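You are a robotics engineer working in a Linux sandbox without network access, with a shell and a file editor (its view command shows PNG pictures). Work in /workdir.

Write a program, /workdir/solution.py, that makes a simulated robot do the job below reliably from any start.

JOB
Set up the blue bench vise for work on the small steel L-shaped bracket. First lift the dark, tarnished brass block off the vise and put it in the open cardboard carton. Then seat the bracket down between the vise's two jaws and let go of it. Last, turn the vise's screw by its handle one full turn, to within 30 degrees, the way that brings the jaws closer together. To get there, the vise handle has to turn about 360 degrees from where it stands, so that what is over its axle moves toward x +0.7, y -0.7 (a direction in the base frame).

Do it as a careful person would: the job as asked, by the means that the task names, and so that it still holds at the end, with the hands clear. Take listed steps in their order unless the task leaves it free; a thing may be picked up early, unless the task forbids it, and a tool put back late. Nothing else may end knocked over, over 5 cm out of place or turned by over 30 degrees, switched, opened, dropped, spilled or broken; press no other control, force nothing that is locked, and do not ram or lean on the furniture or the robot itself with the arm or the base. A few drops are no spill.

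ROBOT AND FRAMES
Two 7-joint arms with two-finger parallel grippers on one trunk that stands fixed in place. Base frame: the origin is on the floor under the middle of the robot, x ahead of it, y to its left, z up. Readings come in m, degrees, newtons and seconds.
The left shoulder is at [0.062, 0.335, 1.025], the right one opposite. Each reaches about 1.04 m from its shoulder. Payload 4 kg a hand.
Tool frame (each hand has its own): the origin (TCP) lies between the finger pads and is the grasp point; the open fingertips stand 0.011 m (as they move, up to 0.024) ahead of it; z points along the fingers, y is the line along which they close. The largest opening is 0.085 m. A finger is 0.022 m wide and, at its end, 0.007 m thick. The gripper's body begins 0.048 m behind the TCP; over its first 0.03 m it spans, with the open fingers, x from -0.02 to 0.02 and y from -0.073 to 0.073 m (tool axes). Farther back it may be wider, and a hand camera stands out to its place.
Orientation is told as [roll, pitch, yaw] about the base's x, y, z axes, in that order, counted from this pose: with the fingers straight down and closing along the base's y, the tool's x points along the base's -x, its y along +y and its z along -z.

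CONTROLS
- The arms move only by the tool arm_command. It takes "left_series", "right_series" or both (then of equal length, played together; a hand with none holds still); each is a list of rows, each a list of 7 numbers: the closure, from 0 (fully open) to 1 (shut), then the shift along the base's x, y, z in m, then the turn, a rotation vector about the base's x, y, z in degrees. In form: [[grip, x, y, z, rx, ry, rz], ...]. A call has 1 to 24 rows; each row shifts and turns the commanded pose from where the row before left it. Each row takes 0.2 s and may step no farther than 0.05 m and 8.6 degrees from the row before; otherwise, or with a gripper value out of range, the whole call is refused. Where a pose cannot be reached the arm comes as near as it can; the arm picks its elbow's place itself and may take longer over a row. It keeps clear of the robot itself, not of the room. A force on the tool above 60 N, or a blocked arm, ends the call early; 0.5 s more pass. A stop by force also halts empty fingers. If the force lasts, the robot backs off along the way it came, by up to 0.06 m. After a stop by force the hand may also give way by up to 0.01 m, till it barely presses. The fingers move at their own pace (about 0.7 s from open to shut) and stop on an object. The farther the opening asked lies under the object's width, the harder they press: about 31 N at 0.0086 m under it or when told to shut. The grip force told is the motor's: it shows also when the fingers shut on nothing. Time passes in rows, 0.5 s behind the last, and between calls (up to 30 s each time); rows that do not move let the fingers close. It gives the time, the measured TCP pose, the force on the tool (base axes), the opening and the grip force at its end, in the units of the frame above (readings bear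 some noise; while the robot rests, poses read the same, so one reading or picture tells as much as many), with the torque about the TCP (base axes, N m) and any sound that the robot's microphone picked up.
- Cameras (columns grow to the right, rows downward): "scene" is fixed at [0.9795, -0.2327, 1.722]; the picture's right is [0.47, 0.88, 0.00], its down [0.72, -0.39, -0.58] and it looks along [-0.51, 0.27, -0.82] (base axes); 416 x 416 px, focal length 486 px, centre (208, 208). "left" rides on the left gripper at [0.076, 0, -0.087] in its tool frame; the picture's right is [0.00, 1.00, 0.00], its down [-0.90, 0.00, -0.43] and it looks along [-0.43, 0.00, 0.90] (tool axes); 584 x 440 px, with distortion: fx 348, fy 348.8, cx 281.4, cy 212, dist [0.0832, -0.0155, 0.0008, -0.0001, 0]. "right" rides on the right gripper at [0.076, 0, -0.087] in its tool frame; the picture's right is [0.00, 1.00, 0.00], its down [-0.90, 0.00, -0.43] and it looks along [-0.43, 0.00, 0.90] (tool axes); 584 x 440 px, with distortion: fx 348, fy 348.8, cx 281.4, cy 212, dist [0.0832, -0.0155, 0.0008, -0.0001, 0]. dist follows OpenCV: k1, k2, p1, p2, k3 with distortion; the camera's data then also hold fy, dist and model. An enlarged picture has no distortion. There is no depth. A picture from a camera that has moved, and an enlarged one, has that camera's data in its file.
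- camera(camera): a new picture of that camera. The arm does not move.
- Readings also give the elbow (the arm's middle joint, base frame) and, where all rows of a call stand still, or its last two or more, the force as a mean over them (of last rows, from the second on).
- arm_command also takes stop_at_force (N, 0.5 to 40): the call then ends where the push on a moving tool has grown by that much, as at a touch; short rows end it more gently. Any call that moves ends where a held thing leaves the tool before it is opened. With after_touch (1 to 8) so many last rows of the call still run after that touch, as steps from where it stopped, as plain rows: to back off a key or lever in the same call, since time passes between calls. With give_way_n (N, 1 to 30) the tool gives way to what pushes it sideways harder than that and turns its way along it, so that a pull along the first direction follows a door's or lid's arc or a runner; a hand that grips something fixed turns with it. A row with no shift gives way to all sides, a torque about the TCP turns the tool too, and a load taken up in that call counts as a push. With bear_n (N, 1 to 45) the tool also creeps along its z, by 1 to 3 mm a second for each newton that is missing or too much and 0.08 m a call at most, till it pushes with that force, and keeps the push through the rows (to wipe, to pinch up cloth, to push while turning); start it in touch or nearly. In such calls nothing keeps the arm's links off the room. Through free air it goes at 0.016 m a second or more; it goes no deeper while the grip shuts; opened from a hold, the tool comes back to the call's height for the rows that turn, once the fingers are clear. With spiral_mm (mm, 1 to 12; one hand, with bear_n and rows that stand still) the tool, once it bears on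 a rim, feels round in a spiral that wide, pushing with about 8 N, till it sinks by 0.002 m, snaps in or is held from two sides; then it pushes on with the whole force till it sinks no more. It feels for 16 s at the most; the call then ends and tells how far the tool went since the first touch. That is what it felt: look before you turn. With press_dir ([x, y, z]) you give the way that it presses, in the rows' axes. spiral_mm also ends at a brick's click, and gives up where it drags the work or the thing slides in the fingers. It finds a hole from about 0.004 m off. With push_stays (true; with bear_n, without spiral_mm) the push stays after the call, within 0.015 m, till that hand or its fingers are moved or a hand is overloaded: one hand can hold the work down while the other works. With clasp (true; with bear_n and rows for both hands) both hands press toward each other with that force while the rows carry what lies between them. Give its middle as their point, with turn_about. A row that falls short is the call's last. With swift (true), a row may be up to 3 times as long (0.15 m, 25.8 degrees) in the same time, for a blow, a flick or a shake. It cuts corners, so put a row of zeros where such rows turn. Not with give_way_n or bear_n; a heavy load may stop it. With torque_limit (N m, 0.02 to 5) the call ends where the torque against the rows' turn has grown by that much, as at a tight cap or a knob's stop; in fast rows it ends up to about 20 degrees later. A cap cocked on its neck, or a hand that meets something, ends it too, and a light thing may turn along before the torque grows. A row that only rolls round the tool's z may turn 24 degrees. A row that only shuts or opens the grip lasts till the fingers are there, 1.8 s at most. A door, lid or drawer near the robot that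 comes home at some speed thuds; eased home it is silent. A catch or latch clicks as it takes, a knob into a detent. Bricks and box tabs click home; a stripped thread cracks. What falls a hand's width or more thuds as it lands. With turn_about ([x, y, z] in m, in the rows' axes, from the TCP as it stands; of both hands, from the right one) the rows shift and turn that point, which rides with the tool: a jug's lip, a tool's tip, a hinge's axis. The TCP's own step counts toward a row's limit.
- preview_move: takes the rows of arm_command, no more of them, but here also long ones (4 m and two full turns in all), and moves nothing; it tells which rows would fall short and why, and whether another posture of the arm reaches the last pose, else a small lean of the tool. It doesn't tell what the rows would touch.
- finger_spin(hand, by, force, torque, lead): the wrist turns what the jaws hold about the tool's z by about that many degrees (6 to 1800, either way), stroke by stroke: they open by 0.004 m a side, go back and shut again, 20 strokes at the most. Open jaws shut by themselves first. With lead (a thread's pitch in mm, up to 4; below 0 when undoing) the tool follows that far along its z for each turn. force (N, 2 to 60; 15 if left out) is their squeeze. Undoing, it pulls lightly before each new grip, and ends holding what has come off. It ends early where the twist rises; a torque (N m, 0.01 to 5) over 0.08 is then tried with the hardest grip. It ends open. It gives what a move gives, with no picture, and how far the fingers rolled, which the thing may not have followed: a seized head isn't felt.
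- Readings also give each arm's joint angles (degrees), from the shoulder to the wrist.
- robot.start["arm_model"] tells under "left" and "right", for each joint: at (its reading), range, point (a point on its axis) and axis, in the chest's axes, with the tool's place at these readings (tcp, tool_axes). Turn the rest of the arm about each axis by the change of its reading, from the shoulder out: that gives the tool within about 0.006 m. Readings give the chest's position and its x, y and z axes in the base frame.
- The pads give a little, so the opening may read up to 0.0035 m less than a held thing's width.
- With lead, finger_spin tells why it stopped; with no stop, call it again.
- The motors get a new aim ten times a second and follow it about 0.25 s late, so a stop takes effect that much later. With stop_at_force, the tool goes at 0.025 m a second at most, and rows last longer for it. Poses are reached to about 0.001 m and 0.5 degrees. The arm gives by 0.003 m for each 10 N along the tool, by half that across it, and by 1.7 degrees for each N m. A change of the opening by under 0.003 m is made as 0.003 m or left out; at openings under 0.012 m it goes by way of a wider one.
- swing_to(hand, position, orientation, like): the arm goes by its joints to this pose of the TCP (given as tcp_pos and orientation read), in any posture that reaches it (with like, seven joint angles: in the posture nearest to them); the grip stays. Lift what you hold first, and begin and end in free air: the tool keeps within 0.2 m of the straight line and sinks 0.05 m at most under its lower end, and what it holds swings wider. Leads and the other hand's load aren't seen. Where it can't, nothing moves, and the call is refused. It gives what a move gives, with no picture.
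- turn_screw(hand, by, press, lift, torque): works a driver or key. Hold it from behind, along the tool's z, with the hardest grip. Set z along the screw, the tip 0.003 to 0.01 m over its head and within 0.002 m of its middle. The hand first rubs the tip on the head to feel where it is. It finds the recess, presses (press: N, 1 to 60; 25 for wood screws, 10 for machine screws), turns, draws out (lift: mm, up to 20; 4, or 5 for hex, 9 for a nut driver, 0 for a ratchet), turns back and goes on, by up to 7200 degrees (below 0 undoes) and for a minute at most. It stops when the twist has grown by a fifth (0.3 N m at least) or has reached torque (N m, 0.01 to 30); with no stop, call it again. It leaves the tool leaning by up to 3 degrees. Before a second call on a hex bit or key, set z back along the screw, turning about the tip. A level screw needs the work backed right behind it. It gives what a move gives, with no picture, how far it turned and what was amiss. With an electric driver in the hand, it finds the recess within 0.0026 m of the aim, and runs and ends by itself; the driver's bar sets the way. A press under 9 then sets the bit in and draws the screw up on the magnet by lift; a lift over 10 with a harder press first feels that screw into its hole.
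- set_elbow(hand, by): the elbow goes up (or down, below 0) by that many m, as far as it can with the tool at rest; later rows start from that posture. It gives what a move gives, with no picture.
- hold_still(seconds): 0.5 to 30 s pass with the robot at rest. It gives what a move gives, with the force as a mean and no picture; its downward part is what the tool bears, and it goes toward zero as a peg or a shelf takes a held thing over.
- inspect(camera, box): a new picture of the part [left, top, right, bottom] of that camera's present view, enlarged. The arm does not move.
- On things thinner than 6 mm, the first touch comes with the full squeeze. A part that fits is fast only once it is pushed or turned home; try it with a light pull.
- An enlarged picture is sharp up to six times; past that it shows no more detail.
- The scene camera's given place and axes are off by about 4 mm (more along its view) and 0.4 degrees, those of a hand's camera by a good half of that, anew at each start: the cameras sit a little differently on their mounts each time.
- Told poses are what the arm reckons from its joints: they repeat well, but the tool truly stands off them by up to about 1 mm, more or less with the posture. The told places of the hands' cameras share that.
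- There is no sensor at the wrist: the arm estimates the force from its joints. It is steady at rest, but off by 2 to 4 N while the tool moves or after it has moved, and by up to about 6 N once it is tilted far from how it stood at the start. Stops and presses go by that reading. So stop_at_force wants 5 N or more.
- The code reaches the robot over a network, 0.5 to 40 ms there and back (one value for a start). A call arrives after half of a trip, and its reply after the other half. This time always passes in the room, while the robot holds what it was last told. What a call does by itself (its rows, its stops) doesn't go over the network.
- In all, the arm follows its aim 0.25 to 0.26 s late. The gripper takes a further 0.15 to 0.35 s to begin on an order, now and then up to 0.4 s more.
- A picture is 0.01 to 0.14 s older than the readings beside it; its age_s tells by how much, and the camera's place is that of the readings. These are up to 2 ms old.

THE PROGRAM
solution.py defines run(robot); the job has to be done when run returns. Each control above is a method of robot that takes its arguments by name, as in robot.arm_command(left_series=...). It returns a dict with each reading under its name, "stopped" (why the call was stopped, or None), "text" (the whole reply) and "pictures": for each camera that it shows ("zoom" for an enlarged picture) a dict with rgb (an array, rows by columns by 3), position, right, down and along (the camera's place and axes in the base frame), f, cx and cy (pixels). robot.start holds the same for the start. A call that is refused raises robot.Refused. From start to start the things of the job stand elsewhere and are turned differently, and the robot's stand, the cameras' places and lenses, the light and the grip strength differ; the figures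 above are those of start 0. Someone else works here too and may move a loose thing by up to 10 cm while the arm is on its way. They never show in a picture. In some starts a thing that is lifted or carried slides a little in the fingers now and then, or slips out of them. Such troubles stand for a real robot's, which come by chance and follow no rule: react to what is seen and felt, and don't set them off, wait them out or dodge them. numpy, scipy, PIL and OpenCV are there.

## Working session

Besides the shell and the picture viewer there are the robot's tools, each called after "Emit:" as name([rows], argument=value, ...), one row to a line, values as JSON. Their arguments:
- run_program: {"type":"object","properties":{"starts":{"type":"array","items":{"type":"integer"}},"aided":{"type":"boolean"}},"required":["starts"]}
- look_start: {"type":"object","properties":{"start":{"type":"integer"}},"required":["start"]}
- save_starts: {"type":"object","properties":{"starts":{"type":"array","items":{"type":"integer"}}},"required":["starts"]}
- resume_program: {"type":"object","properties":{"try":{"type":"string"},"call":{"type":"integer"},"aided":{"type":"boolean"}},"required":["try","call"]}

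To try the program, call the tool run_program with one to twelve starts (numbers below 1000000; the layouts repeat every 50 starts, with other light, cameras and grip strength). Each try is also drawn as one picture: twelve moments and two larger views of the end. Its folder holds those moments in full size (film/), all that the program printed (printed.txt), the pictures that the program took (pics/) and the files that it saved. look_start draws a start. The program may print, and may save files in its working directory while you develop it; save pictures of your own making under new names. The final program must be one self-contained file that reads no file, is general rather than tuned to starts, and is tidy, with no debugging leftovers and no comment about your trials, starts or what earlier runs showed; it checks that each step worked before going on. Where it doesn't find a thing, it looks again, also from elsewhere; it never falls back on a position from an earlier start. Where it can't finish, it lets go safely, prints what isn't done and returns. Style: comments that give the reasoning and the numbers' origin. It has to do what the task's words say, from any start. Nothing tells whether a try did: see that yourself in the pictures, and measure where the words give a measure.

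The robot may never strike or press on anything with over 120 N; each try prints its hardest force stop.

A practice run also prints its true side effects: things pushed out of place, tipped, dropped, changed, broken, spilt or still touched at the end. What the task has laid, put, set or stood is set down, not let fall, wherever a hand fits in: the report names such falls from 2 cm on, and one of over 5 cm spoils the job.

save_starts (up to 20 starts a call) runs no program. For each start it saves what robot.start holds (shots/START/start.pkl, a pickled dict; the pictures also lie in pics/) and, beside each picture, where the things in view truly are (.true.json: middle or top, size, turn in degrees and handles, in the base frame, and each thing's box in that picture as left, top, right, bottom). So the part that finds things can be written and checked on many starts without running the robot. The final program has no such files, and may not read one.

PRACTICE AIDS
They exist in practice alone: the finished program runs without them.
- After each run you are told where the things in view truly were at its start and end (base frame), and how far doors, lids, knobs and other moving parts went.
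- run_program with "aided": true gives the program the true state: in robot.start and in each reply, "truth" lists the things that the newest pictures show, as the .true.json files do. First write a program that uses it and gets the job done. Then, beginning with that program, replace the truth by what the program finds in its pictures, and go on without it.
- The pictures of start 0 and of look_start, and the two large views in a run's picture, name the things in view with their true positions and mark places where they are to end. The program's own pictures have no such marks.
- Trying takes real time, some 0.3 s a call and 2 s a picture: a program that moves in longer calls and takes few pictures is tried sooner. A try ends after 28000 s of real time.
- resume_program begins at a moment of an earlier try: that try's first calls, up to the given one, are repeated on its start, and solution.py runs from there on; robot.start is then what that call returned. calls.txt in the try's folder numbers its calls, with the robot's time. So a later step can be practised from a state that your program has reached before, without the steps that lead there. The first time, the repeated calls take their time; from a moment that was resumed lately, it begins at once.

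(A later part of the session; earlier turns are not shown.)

```bash
cd /workdir; cat runs/015_start173/debug.txt | cut -c1-220 | head -150
```

```text
  search vise in #1 scene 1.0s 0.61 err [-10.8  -2.9 -18.7] [ 0.   0.  -0.1] tiltNone up [0. 0. 1.]
  search vise in #2 scene zoom 1.1s 0.71 err [ -9.5  -3.8 -14.1] [0.  0.  0.2] tiltNone up [0. 0. 1.]
  search carton in #3 scene 2.8s 0.64 err [ -8.7  -3.4 -14.1] [ 0.   0.  -0.5] tilt0 up [0. 0. 1.]
  search carton in #4 scene zoom 1.3s 0.68 err [ -8.9  -3.5 -14.1] [ 0.   0.  -0.8] tilt0 up [0. 0. 1.]
   #6 l n24 g0.00  t12.3 p[ 284.5  492.7 1225.2] w85.2 F[ 1.2 -1.2  1.3] q[ -7  -4  26  77   2 107  39] e1.45  
   #7 l n9 g0.00  t14.6 p[ 271.2  588.6 1225.1] w85.2 F[-0.1 -0.2  2.3] q[-19   4  37  70  -3 107   4] e1.44  
   #8 swing 17.0 [-46.   4.   5.  69.  -1. 107.   1.] [0.272, 0.588, 1.2257] None
   #10 r n24 g0.00  t22.5 p[ 294.1 -468.2 1217.1] w85.2 F[-0.3  0.8  1.1] q[  0  -6  26  80   3 105  32] e1.44  
   #11 r n9 g0.00  t24.8 p[ 271.4 -586.8 1224.9] w85.2 F[ 2.1  0.5 -1.3] q[-15   4  40  70  -3 107   4] e1.44  
   #12 swing 27.4 [-48.   4.   3.  69.  -0. 107.   1.] [0.2725, -0.5881, 1.2254] None
   #15 r n24 g0.00  t33.2 p[ 637.5 -198.  1123.5] w85.2 F[ 0.7 -0.5  0. ] q[ -3  26 -26  66  13  70 -31] e1.41  
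   #16 r n10 g0.00  t35.7 p[ 769.9  -57.  1086.5] w85.2 F[ 2.   1.6 -1. ] q[ 16  47 -22  36  24  71 -25] e1.31  
  search vise in #17 right 1.8s 0.60 err [ 1.8  1.5 -0.7] [ 0.   0.  -0.1] tiltNone up [0. 0. 1.]
  search block in #18 right 1.5s 0.84 err [ 1.9  1.7 -0.7] [ 0.   0.  -0.2] tilt0 up [0. 0. 1.]
  search bracket in #19 right 3.2s 0.74 err [ 0.6  3.  -0.7] [0.  0.  0.6] tilt0 up [0. 0. 1.]
  search bracket in #20 right zoom 1.3s 0.95 err [ 1.2  2.9 -0.7] [0.  0.  0.1] tilt0 up [0. 0. 1.]
   #22 r n24 g0.00  t50.3 p[ 412.6  314.9 1059.5] w85.2 F[ 2.  -1.8 -0.8] q[ 54  49 -31  37  30  76 -26] e1.30  
   #23 r n1 g0.00  t51.0 p[ 412.9  314.7 1060. ] w85.2 F[ 1.6 -1.8 -0.6] q[ 54  49 -31  37  30  76 -26] e1.30  
  search carton in #24 right 2.5s 0.68 err [ 0.3  1.3 -0.7] [ 0.   0.  -0.5] tilt0 up [0. 0. 1.]
   #26 r n24 g0.00  t59.5 p[ 768.7  -69.  1152.2] w85.2 F[0.2 2.1 1.4] q[ 10  44 -31  35  22  71  -1] e1.33  
   #27 r n2 g0.00  t60.4 p[ 769.4  -70.6 1152.2] w85.2 F[1.6 2.3 1.5] q[ 10  44 -30  35  22  71  -1] e1.33  
  search block in #28 right 1.0s 0.76 err [ 1.   1.1 -0.7] [ 0.   0.  -0.5] tilt0 up [0. 0. 1.]
  search block in #29 right zoom 1.1s 0.89 err [ 1.4  1.1 -0.7] [ 0.   0.  -0.1] tilt0 up [0. 0. 1.]
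  plan 4s [] r w28 c1.0 lean43@88 tilt2 deep30 | r w28 c3.6 lean31@72 tilt12 deep30 |
   #31 r n8 g0.00  t69.4 p[ 836.   -41.4 1094.9] w85.2 F[ 0.5  0.6 -1.8] q[  3  55 -41  33  17  58  25] e1.27  
  search block in #32 right 1.2s 0.93 err [ 0.5  0.7 -0.7] [ 0.   0.  -0.1] tilt0 up [0. 0. 1.]
   #33 r n1 g0.46  t72.1 p[ 836.   -41.3 1095.1] w46.4 F[ 0.5  0.6 -1.9] q[  3  55 -40  33  17  58  25] e1.27  
   #34 r n1 g0.46  t72.9 p[ 835.   -41.2 1094.8] w46.4 F[-0.4  3.  -1.4] q[  3  54 -40  34  17  57  24] e1.27  
   #35 r n12 g0.46 S7 t75.8 p[ 835.5  -41.4 1034.7] w46.4 F[1.6 1.4 1.6] q[  0  56 -42  44  20  48  23] e1.26  
  advance short 0.7
   #36 r n1 g1.00  t77.1 p[ 835.3  -41.3 1035.2] w28.1 F[1.2 0.5 2. ] q[  0  56 -42  43  20  48  23] e1.26  
   #37 r n7 g1.00 S20 t80.0 p[ 834.9  -41.6 1095.5] w28.1 F[-0.7  1.7 -3.3] q[  3  55 -42  32  19  59  24] e1.27  
  picked w28.1
   #39 r n24 g1.00  t85.6 p[ 470.5  337.2 1049.6] w28.1 F[ 0.5  1.7 -2.5] q[ 62  54 -15  29  34  74 -44] e1.27  
   #40 r n3 g1.00  t86.7 p[ 453.3  354.6 1029.1] w28.1 F[-0.2  0.9 -2.3] q[ 65  57 -14  27  34  74 -46] e1.26  
  search carton in #41 right 2.5s 0.38 err [ 0.3  2.3 -0.7] [0. 0. 0.] tilt0 up [0. 0. 1.]
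  confirm carton True 0.58 err [ 0.5  2.7 -0.7] [ 0.   0.  -0.5] tilt0 up [0. 0. 1.]
  in hand block err [ 1.5  0.8 -0.3] [-5.1 10.6 -0.4] tilt12 up [0.  0.2 1. ]
  placing 1s r w28 c3.7 lean31@72 tilt12 deep30 detour 0.02
   #42 r n1 g1.00  t90.6 p[ 452.8  355.  1022.2] w28.1 F[ 1.5  1.2 -4. ] q[ 65  58 -14  26  34  75 -46] e1.25  
   #43 r n16 g1.00 S7 t94.3 p[453.  355.3 945.8] w28.1 F[ 1.8 -0.3 -3.8] q[ 63  58 -15  40  37  63 -54] e1.25  
  advance short 1.1
   #44 r n17 g1.00 S7 t97.1 p[453.6 355.3 937.1] w28.1 F[ 0.6  2.5 -0.5] q[ 63  58 -15  41  37  62 -54] e1.25 stopped in row 11 (right hand): the force on the tool changed by as much as was asked; the 
  advance short 16.4
   #45 r n1 g0.58  t98.4 p[453.7 355.3 937.4] w36.4 F[0.5 1.3 1. ] q[ 63  58 -15  41  37  62 -54] e1.25  
   #46 r n10 g0.58 S20 t102.6 p[ 452.7  355.  1026.4] w36.4 F[ 0.3  3.2 -0.3] q[ 64  58 -16  26  35  75 -46] e1.25  
   #47 r n1 g0.00  t103.9 p[ 452.8  355.  1026.2] w85.2 F[ 0.3  3.2 -0.2] q[ 64  58 -16  26  35  75 -46] e1.25  
  search block in #48 right 1.1s 0.75 err [ 0.1  2.3 -4.7] [0.  0.  0.5] tilt0 up [0. 0. 1.]
  search block in #49 right zoom 1.1s 0.91 err [ 0.8  3.1 -1.7] [0.  0.  0.4] tilt0 up [0. 0. 1.]
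  search carton in #48 right 2.6s 0.65 err [ 0.5  0.8 -0.7] [ 0.   0.  -0.2] tilt0 up [0. 0. 1.]
  confirm carton True 0.65 err [ 0.7  0.8 -0.7] [ 0.   0.  -0.5] tilt0 up [0. 0. 1.]
   #51 r n21 g0.00  t114.3 p[ 739.4  157.5 1040.1] w85.2 F[-0.2  2.4 -0.4] q[ 30  55 -25  36  28  56 -17] e1.27  
  search bracket in #52 right 3.9s 0.86 err [ 0.7  1.6 -0.7] [0.  0.  0.7] tilt0 up [0. 0. 1.]
  search bracket in #53 right zoom 1.3s 0.97 err [ 0.6  1.5 -0.7] [ 0.  0. -0.] tilt0 up [0. 0. 1.]
  plan 5s [] l w2 c2.0 lean23@8 tilt2 deep6 | l w2 c5.9 lean31@20 tilt22 deep6 |
  plan 6s [] r w2 c1.9 lean40@35 tilt0 deep9 | r w2 c2.1 lean34@88 tilt6 deep9 |
  plan 6s [] l w2 c0.3 lean26@6 tilt1 deep13 | l w2 c0.3 lean25@88 tilt1 deep13 |
  plan 6s [] r w2 c4.1 lean38@130 tilt0 deep6 | r w2 c5.2 lean32@85 tilt21 deep6 |
  plan 5s [] l w2 c0.3 lean25@6 tilt1 deep13 | l w2 c0.5 lean25@55 tilt1 deep13 |
   #55 r n24 g0.00  t152.4 p[ 453.9 -298.  1152.4] w85.2 F[-0.3 -0.5  1.7] q[-20   2 -19  87  -8  79 -17] e1.45  
   #56 r n16 g0.00  t156.1 p[ 271.5 -587.8 1223.1] w85.2 F[ 1.4  2.5 -0.4] q[-44   4   8  70   0 106   1] e1.45  
   #58 l n24 g0.00  t162.4 p[ 554.5  291.1 1225.2] w85.2 F[-1.1 -1.6  0.6] q[-18  17 -23  58  -5  90  17] e1.43  
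   #59 l n18 g0.00  t166.5 p[814.1 213.9 983.7] w85.2 F[ 0.5 -2.4  0.2] q[ -4  55 -21  39   4  66  35] e1.27  
  search bracket in #60 left 2.5s 0.74 err [ 1.3 -2.5 -0.7] [ 0.   0.  -0.4] tilt0 up [0. 0. 1.]
  search bracket in #61 left zoom 1.2s 0.94 err [-0.2  0.1 -0.7] [0.  0.  0.6] tilt0 up [0. 0. 1.]
Trying again: the bracket does not lie as it seemed to.
  search bracket in #62 left 2.2s 0.75 err [-0.7  0.1 -0.7] [ 0.   0.  -0.8] tilt0 up [0. 0. 1.]
  search bracket in #63 left zoom 1.1s 0.94 err [-0.3  0.1 -0.7] [0. 0. 0.] tilt0 up [0. 0. 1.]
  plan 5s [] r w14 c5.7 lean42@96 tilt6 deep4 | r w14 c5.1 lean35@90 tilt6 deep4 |
  plan 6s [] r w2 c2.3 lean42@65 tilt1 deep8 | r w2 c2.0 lean34@87 tilt8 deep8 |
  plan 6s [] l w14 c0.5 lean33@103 tilt1 deep13 | l w14 c0.5 lean31@150 tilt2 deep13 |
  plan 6s [] r w2 c3.7 lean48@61 tilt0 deep7 | r w2 c5.4 lean29@83 tilt13 deep7 |
  plan 6s [] l w14 c0.5 lean33@103 tilt1 deep13 | l w14 c0.5 lean31@148 tilt2 deep13 |
   #65 l n17 g0.00  t207.5 p[780.5 246.4 982.2] w85.2 F[ 1.8 -0.1  0.5] q[17 58 -9 33 40 84 96] e1.25  
  search bracket in #66 left 5.7s 0.75 err [ 0.1  0.5 -0.7] [0. 0. 0.] tilt0 up [0. 0. 1.]
  search bracket in #67 left zoom 1.5s 0.82 err [ 0.3  0.7 -0.7] [0. 0. 0.] tilt0 up [0. 0. 1.]
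   #68 l n1 g0.62  t216.3 p[780.2 246.1 981.9] w31.9 F[ 0.6 -0.1 -0.6] q[17 58 -9 33 40 84 96] e1.25  
   #69 l n1 g0.62  t217.0 p[780.5 246.9 981.9] w31.9 F[ 1.4 -0.4 -0.6] q[17 58 -9 33 40 84 96] e1.25  
   #70 l n13 g0.62 S7 t220.3 p[781.6 245.9 933.5] w31.9 F[ 2.4 -1.3 -0.6] q[ 17  59 -10  41  43  77  90] e1.24 stopped in row 13 (left hand): the force on the tool changed by as much as was asked; the  
  advance short 11.7
   #71 l n5 g0.62 S20 t222.8 p[779.  247.5 981.7] w31.9 F[ 2.7  1.4 -0.3] q[ 17  58 -10  33  42  84  96] e1.25  
Trying again: the hand met something on its way to the bracket.
   #72 l n1 g0.00  t224.3 p[779.1 247.4 981.8] w85.2 F[ 2.8  1.5 -0.4] q[ 17  58 -10  33  42  84  96] e1.25  
  search bracket in #73 left 6.4s 0.75 err [ 0.4  0.8 -0.7] [ 0.   0.  -0.1] tilt0 up [0. 0. 1.]
  search bracket in #74 left zoom 1.5s 0.82 err [ 0.6  1.  -0.7] [ 0.   0.  -0.3] tilt0 up [0. 0. 1.]
  plan 6s [] r w14 c5.4 lean42@94 tilt6 deep4 | r w14 c5.1 lean35@90 tilt6 deep4 |
  plan 7s [] r w2 c1.8 lean38@62 tilt0 deep9 | r w2 c2.1 lean34@89 tilt4 deep9 |
  plan 7s [] l w14 c0.5 lean30@102 tilt1 deep13 | l w14 c1.0 lean28@140 tilt2 deep13 |
  plan 7s [] r w2 c4.1 lean48@122 tilt0 deep7 | r w2 c5.2 lean30@87 tilt12 deep7 |
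  plan 8s [] l w14 c0.4 lean31@102 tilt1 deep13 | l w14 c0.8 lean29@139 tilt2 deep13 |
   #76 l n24 g0.00  t266.2 p[721.4 253.8 980.9] w85.2 F[ 0.4 -1.   0.2] q[ 28  47  19  56  17  70 -56] e1.31  
   #77 l n7 g0.00  t268.1 p[781.  247.5 981.1] w85.2 F[ 1.4 -0.3 -0.2] q[ 24  58  22  33  10  80 -73] e1.24  
  search bracket in #78 left 3.4s 0.72 err [-0.  -0.9 -0.7] [0. 0. 0.] tilt0 up [0. 0. 1.]
  search bracket in #79 left zoom 1.4s 0.95 err [ 0.2 -0.5 -0.7] [ 0.   0.  -0.3] tilt0 up [0. 0. 1.]
   #80 l n1 g0.62  t274.8 p[781.8 247.4 981.9] w31.9 F[1.6 0.  0.8] q[ 24  58  22  33  10  80 -73] e1.24  
   #81 l n1 g0.62  t275.5 p[780.6 246.9 982. ] w31.9 F[ 0.4 -0.2 -0.6] q[ 24  58  22  33  10  81 -74] e1.24  
   #82 l n12 g0.62 S7 t278.5 p[782.3 246.2 934.6] w31.9 F[ 1.3 -0.5  0.1] q[ 25  59  22  40  10  73 -76] e1.24 stopped in row 12 (left hand): the force on the tool changed by as much as was asked; the  
  advance short 12.6
   #83 l n5 g0.62 S20 t280.9 p[781.2 248.9 981.8] w31.9 F[ 2.  -1.4 -1.3] q[ 24  58  22  33  10  80 -73] e1.25  
Trying again: the hand met something on its way to the bracket.
   #84 l n1 g0.00  t282.8 p[781.3 248.6 981.9] w85.2 F[ 2.1  0.  -2. ] q[ 24  58  22  33  10  81 -73] e1.25  
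  search bracket in #85 left 3.1s 0.73 err [ 0.1 -0.9 -0.7] [ 0.   0.  -0.1] tilt0 up [0. 0. 1.]
  search bracket in #86 left zoom 1.4s 0.96 err [ 0.  -0.9 -0.7] [0.  0.  0.1] tilt0 up [0. 0. 1.]
  plan 7s [] l w2 c6.0 lean19@20 tilt1 deep6 | l w2 c5.7 lean32@17 tilt22 deep6 |
  plan 7s [] r w2 c1.8 lean39@49 tilt1 deep9 | r w2 c2.1 lean33@87 tilt6 deep9 |
  plan 8s [] l w14 c1.5 lean22@96 tilt3 deep14 | l w14 c0.3 lean20@158 tilt2 deep14 |
  plan 8s [] r w2 c4.2 lean48@121 tilt0 deep6 | r w2 c5.3 lean29@82 tilt13 deep6 |
  plan 8s [] l w14 c1.5 lean22@96 tilt3 deep14 | l w14 c0.3 lean21@151 tilt1 deep14 |
   #88 l n24 g0.00  t321.5 p[723.5 258.6 982.3] w85.2 F[ 3.  -0.9  0.9] q[ 11  46 -11  53  31  75  72] e1.32  
   #89 l n7 g0.00  t323.4 p[783.2 250.8 982.2] w85.2 F[1.8 0.  0.9] q[ 11  59 -15  26  33  87 103] e1.24  
  search bracket in #90 left 5.3s 0.82 err [ 1.   1.  -0.7] [0.  0.  0.5] tilt0 up [0. 0. 1.]
  search bracket in #91 left zoom 1.7s 0.91 err [ 1.   1.  -0.7] [ 0.   0.  -0.3] tilt0 up [0. 0. 1.]
   #92 l n1 g0.62  t332.2 p[783.4 251.2 982.7] w32.4 F[1.7 0.1 1. ] q[ 11  59 -15  27  33  87 103] e1.24  
   #93 l n1 g0.62  t332.9 p[784.6 251.7 982.6] w32.4 F[0.2 0.  0.9] q[ 11  59 -15  27  33  87 103] e1.24  
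   #94 l n12 g0.62 S7 t335.9 p[785.  251.7 938. ] w32.4 F[2.5 0.2 0.7] q[ 10  59 -15  36  33  78  99] e1.24 stopped in row 12 (left hand): the force on the tool changed by as much as was asked; the  
  advance short 15.2
   #95 l n5 g0.62 S20 t338.3 p[782.1 250.5 982.1] w32.4 F[ 1.1  0.8 -0.3] q[ 12  59 -14  27  33  87 103] e1.24  
Trying again: the hand met something on its way to the bracket.
   #96 l n1 g0.00  t339.8 p[782.  250.5 982.4] w84.8 F[ 1.9 -0.2  0.4] q[ 12  59 -14  27  33  87 103] e1.24  
  search bracket in #97 left 5.1s 0.83 err [ 0.4  0.5 -0.7] [0.  0.  0.1] tilt0 up [0. 0. 1.]
  search bracket in #98 left zoom 1.6s 0.90 err [ 0.8  1.1 -0.7] [ 0.   0.  -0.6] tilt0 up [0. 0. 1.]
  plan 8s [] l w2 c4.4 lean18@12 tilt1 deep7 | l w2 c5.9 lean31@21 tilt22 deep7 |
  plan 8s [] r w2 c1.9 lean31@50 tilt1 deep8 | r w2 c1.9 lean33@87 tilt3 deep8 |
  plan 10s [] l w14 c0.9 lean48@104 tilt0 deep12 | l w14 c1.1 lean44@145 tilt5 deep12 |
  plan 9s [] r w2 c3.9 lean49@129 tilt0 deep7 | r w2 c5.3 lean28@78 tilt13 deep7 |
  plan 10s [] l w14 c0.8 lean49@104 tilt0 deep12 | l w14 c0.8 lean46@142 tilt3 deep12 |
   #100 l n12 g0.00  t378.0 p[778.5 243.3 979.9] w84.8 F[ 3.7  0.  -0.7] q[24 58 -2 42 50 80 85] e1.25  
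  search bracket in #101 left 6.4s 0.79 err [ 0.2  0.4 -0.7] [ 0.   0.  -0.1] tilt0 up [0. 0. 1.]
  search bracket in #102 left zoom 1.8s 0.82 err [ 1.   1.1 -0.7] [0.  0.  0.1] tilt0 up [0. 0. 1.]
   #103 l n1 g0.62  t387.9 p[778.1 242.5 979.9] w31.6 F[ 2.7  0.3 -1.3] q[24 58 -2 43 50 79 85] e1.25  
   #104 l n1 g0.62  t388.7 p[779.1 242.2 980. ] w31.6 F[3.5 0.3 0.5] q[25 59 -2 41 50 80 85] e1.24  
   #105 l n13 g0.62 S7 t392.1 p[779.5 242.4 925.9] w31.6 F[2.8 0.1 1.6] q[25 61 -1 47 51 75 79] e1.23 stopped in row 13 (left hand): the force on the tool changed by as much as was asked; the  
  advance short 6.1
   #106 l n6 g0.62 S20 t394.7 p[777.9 242.8 980.9] w31.6 F[ 1.7 -0.4 -1.2] q[25 58 -2 42 50 80 86] e1.25  
Trying again: the hand met something on its way to the bracket.
   #107 l n1 g0.00  t396.1 p[777.9 242.9 981.1] w85.2 F[ 1.8 -0.2 -1. ] q[25 58 -2 42 50 80 86] e1.25  
  search bracket in #108 left 5.9s 0.69 err [ 1.4  1.9 -0.7] [ 0.   0.  -0.8] tilt0 up [0. 0. 1.]
  search bracket in #109 left zoom 1.8s 0.82 err [ 1.   1.2 -0.7] [ 0.   0.  -0.3] tilt0 up [0. 0. 1.]
  plan 8s [] l w2 c4.2 lean16@19 tilt1 deep7 | l w2 c5.8 lean30@20 tilt22 deep7 |
  plan 8s [] r w2 c2.3 lean44@57 tilt0 deep8 | r w2 c2.1 lean36@89 tilt8 deep8 |
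  plan 10s [] r w14 c0.7 lean54@104 tilt0 deep14 | r w14 c0.9 lean53@137 tilt2 deep14 |
  plan 9s [] r w2 c3.8 lean49@54 tilt0 deep6 | r w2 c5.5 lean29@81 tilt11 deep6 |
  plan 11s [] r w14 c0.7 lean54@105 tilt0 deep14 | r w14 c0.9 lean53@137 tilt2 deep14 |
   #111 l n24 g0.00  t437.5 p[ 330.6  483.8 1176.7] w85.2 F[ 1.2  1.1 -0.2] q[-1 -7 20 90  8 90  5] e1.44  
   #112 l n9 g0.00  t439.8 p[ 272.2  588.8 1225.2] w85.2 F[0.1 1.1 0.1] q[-17   4  39  70  -3 107   4] e1.44  
   #113 swing 442.2 [-49.   5.   2.  69.  -0. 107.   1.] [0.2721, 0.588, 1.225] None
   #115 r n24 g0.00  t447.9 p[ 541.7 -142.7 1091.6] w85.2 F[0.9 2.1 0.2] q[ -8  16 -21  88 -18  58   4] e1.43  
   #116 r n21 g0.00  t452.6 p[776.  240.6 977.2] w85.2 F[0.4 1.6 0.2] q[ 23  66 -30  36  -1  33  36] e1.20  
  search bracket in #117 right 5.3s 0.89 err [ 0.   0.6 -0.7] [0. 0. 0.] tilt0 up [0. 0. 1.]
  search bracket in #118 right zoom 1.3s 0.97 err [ 0.2  0.8 -0.7] [0. 0. 0.] tilt0 up [0. 0. 1.]
```

```bash
cd /workdir; cat runs/015_start173/debug.txt | cut -c1-220 | sed -n 151,200p; ls runs/015_start173 runs/015_start173/film; ls runs/015_start173/pics | head -80
```

```text
   #119 r n1 g0.62  t461.0 p[775.8 240.7 976.9] w31.9 F[0.3 1.7 0.1] q[ 23  66 -30  36  -1  33  36] e1.20  
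   #120 r n1 g0.62  t461.9 p[776.5 240.3 978.6] w31.9 F[1.  2.4 1.7] q[ 23  66 -30  35  -1  33  36] e1.20  
   #121 r n13 g0.62 S7 t465.1 p[776.6 240.  917.8] w31.9 F[0.  3.2 0.5] q[ 22  70 -33  40  -1  26  40] e1.17  
  advance short 0.6
   #122 r n1 g1.00  t466.2 p[776.6 239.8 918.9] w13.9 F[0.3 2.7 1.1] q[ 22  70 -33  40  -1  26  40] e1.17  
   #123 r n7 g1.00 S20 t469.1 p[776.1 240.  979.3] w13.9 F[-0.5  0.3  1.3] q[ 23  66 -31  36  -1  33  37] e1.20  
  picked w13.9
   #125 r n9 g1.00  t471.6 p[670.1 215.3 979.1] w13.9 F[0.3 3.2 0.4] q[ 15  69 -48  34  -4  59  68] e1.18  
  in hand bracket err [-0.  -0.2 -0. ] [-1.7 -0.  -2. ] tilt2 up [0. 0. 1.]
  placing 2s r w14 c0.9 lean53@137 tilt2 deep14 detour 0.00
   #127 r n1 g1.00  t474.0 p[670.5 215.1 978.1] w13.9 F[0.5 2.8 0.8] q[ 15  69 -48  34  -4  59  68] e1.18  
   #128 r n11 g1.00 S7 t476.7 p[669.4 215.3 924.9] w13.9 F[ 0.1  2.1 -0.1] q[ 14  72 -48  40  -4  52  71] e1.16  
  advance short 0.5
   #129 r n15 g1.00 S7 t479.1 p[669.5 215.1 919. ] w13.9 F[0.4 1.1 2.6] q[ 14  72 -48  40  -4  52  72] e1.16 stopped in row 10 (right hand): the force on the tool changed by as much as was asked; the 
  advance short 15.2
   #130 r n1 g0.74  t480.3 p[669.4 214.8 918.8] w22.1 F[ 1.3 -0.2  1.6] q[ 14  73 -48  39  -4  52  72] e1.15  
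   #131 r n6 g0.74 S20 t483.2 p[668.7 214.9 978.7] w22.1 F[2.4 2.3 2.8] q[ 15  69 -48  35  -4  58  68] e1.18  
   #132 r n1 g0.00  t484.7 p[668.7 214.9 978.8] w85.2 F[2.4 2.3 2.7] q[ 15  69 -48  35  -4  58  68] e1.18  
  search bracket in #133 right 3.2s 0.91 err [ 0.1  0.4 -0.7] [ 0.   0.  -0.7] tilt0 up [0. 0. 1.]
  search bracket in #134 right zoom 1.5s 0.97 err [-0.1  0.4 -0.7] [ 0.   0.  -0.7] tilt0 up [0. 0. 1.]
  plan 8s [] r w2 c2.0 lean41@50 tilt0 deep9 | r w2 c2.0 lean34@89 tilt7 deep9 |
   #136 r n16 g0.00  t501.7 p[659.  228.2 988.2] w85.2 F[1.5 2.2 1.2] q[ 59  59  21  36  14  59 -53] e1.24  
  search bracket in #137 right 3.1s 0.80 err [ 0.8  1.5 -0.7] [0.  0.  0.4] tilt0 up [0. 0. 1.]
  search bracket in #138 right zoom 1.4s 0.97 err [ 0.9  1.7 -0.7] [ 0.   0.  -0.1] tilt0 up [0. 0. 1.]
   #139 r n1 g0.76  t508.0 p[659.1 228.  988.3] w19.6 F[1.6 2.2 1.3] q[ 59  59  21  36  14  59 -53] e1.24  
   #140 r n1 g0.76  t508.7 p[659.5 229.9 989.1] w19.6 F[-0.5 -0.9  1.1] q[ 59  59  21  36  14  58 -52] e1.24  
   #141 r n13 g0.76 S7 t511.8 p[659.8 230.2 926.7] w19.6 F[ 0.7  1.7 -1.2] q[ 60  61  21  43  14  50 -56] e1.23  
  advance short 1.9
   #142 r n1 g1.00  t513.1 p[659.5 229.9 927.9] w1.9 F[1.9 2.9 0.1] q[ 60  61  21  43  14  50 -56] e1.23  
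   #143 r n7 g1.00 S20 t516.0 p[659.9 229.3 988. ] w1.9 F[-1.7  1.3 -0.1] q[ 59  59  20  36  14  58 -52] e1.24  
  picked w1.9
   #145 r n17 g1.00  t520.4 p[ 811.7  -45.9 1059.8] w1.9 F[0.8 1.1 0.1] q[ 11  54 -14  30  -4  67  28] e1.27  
  search vise in #146 right 1.8s 0.64 err [ 0.4  0.8 -1. ] [0.  0.  0.1] tiltNone up [0. 0. 1.]
  confirm vise True 0.69 err [ 0.4  0.8 -0.7] [ 0.   0.  -0.1] tiltNone up [0. 0. 1.]
  in hand bracket err [ 1.2 -0.9 -1.3] [-4.8  4.9  0.9] tilt7 up [0.1 0.  1. ]
  placing 1s r w2 c1.9 lean34@89 tilt7 deep9 detour 0.01
   #147 r n1 g1.00  t524.4 p[ 812.1  -47.7 1061.9] w1.9 F[-0.5  1.7  1.1] q[ 11  54 -14  29  -4  67  28] e1.28  
   #148 r n12 g1.00 S7 t527.3 p[ 823.8  -33.8 1006.5] w1.9 F[ 1.   1.7 -0.1] q[ 12  56 -14  34  -4  59  29] e1.26  
  advance short 1.2
   #149 r n14 g1.00 S7 t529.8 p[ 825.1  -33.3 1000. ] w1.9 F[0.  0.8 1.7] q[ 12  57 -14  34  -4  59  30] e1.26 stopped in row 10 (right hand): the force on the tool changed by as much as was asked; the 
  advance short 13.8
   #150 r n1 g0.84  t531.0 p[825.1 -33.3 999.9] w13.9 F[0.3 0.9 1. ] q[ 12  57 -14  34  -4  59  30] e1.26  
   #151 r n7 g0.84 S20 t534.0 p[ 810.3  -47.4 1060. ] w13.9 F[1.5 1.6 0.6] q[ 11  53 -14  31  -4  66  29] e1.28  
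   #152 r n1 g0.00  t535.5 p[ 810.2  -47.5 1060. ] w85.2 F[1.5 1.6 0.6] q[ 11  53 -14  31  -4  66  29] e1.28  
  search bracket in #153 right 3.2s 0.89 err [ 0.1  0.7 -0.7] [ 0.   0.  -0.2] tilt0 up [0. 0. 1.]
  search bracket in #154 right zoom 1.4s 0.97 err [ 0.   1.  -0.7] [0.  0.  0.6] tilt0 up [0. 0. 1.]
  search vise in #153 right 1.7s 0.74 err [ 0.3  0.5 -0.4] [ 0.   0.  -0.1] tiltNone up [0. 0. 1.]
  confirm vise True 0.73 err [ 0.2  0.6 -0.7] [ 0.   0.  -0.1] tiltNone up [0. 0. 1.]
   #156 r n19 g0.00  t546.8 p[ 682.3 -160.3 1054. ] w85.2 F[1.2 1.3 1.6] q[ 24  28  16  76 -14  50 -76] e1.40  
  crank 0.85 0s lean 37 at -0.6 true 0.0
runs/015_start173:
calls.txt
clutter_map.png
debug.txt
film
film.png
log.pkl
pics
printed.txt
solution.py

runs/015_start173/film:
00_0s.png
01_22s.png
02_39s.png
03_67s.png
04_86s.png
05_110s.png
06_156s.png
07_231s.png
08_316s.png
09_432s.png
10_509s.png
11_597s.png
000_left.json
000_left.png
000_right.json
000_right.png
000_scene.json
000_scene.png
001_scene.json
001_scene.png
002_zoom.json
002_zoom.png
003_scene.json
003_scene.png
004_zoom.json
004_zoom.png
015_scene.json
015_scene.png
020_right.json
020_right.png
021_right.json
021_right.png
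022_right.json
022_right.png
024_zoom.json
024_zoom.png
030_right.json
030_right.png
035_right.json
035_right.png
036_zoom.json
036_zoom.png
040_right.json
040_right.png
052_right.json
052_right.png
062_right.json
062_right.png
063_zoom.json
063_zoom.png
067_right.json
067_right.png
068_zoom.json
068_zoom.png
079_left.json
079_left.png
080_zoom.json
080_zoom.png
081_left.json
081_left.png
082_zoom.json
082_zoom.png
086_left.json
086_left.png
087_zoom.json
087_zoom.png
094_left.json
094_left.png
095_zoom.json
095_zoom.png
101_left.json
101_left.png
102_zoom.json
102_zoom.png
109_left.json
109_left.png
110_zoom.json
110_zoom.png
115_left.json
115_left.png
116_zoom.json
116_zoom.png
123_left.json
123_left.png
124_zoom.json
124_zoom.png
128_left.json
128_left.png
129_zoom.json
129_zoom.png
136_left.json
136_left.png
```

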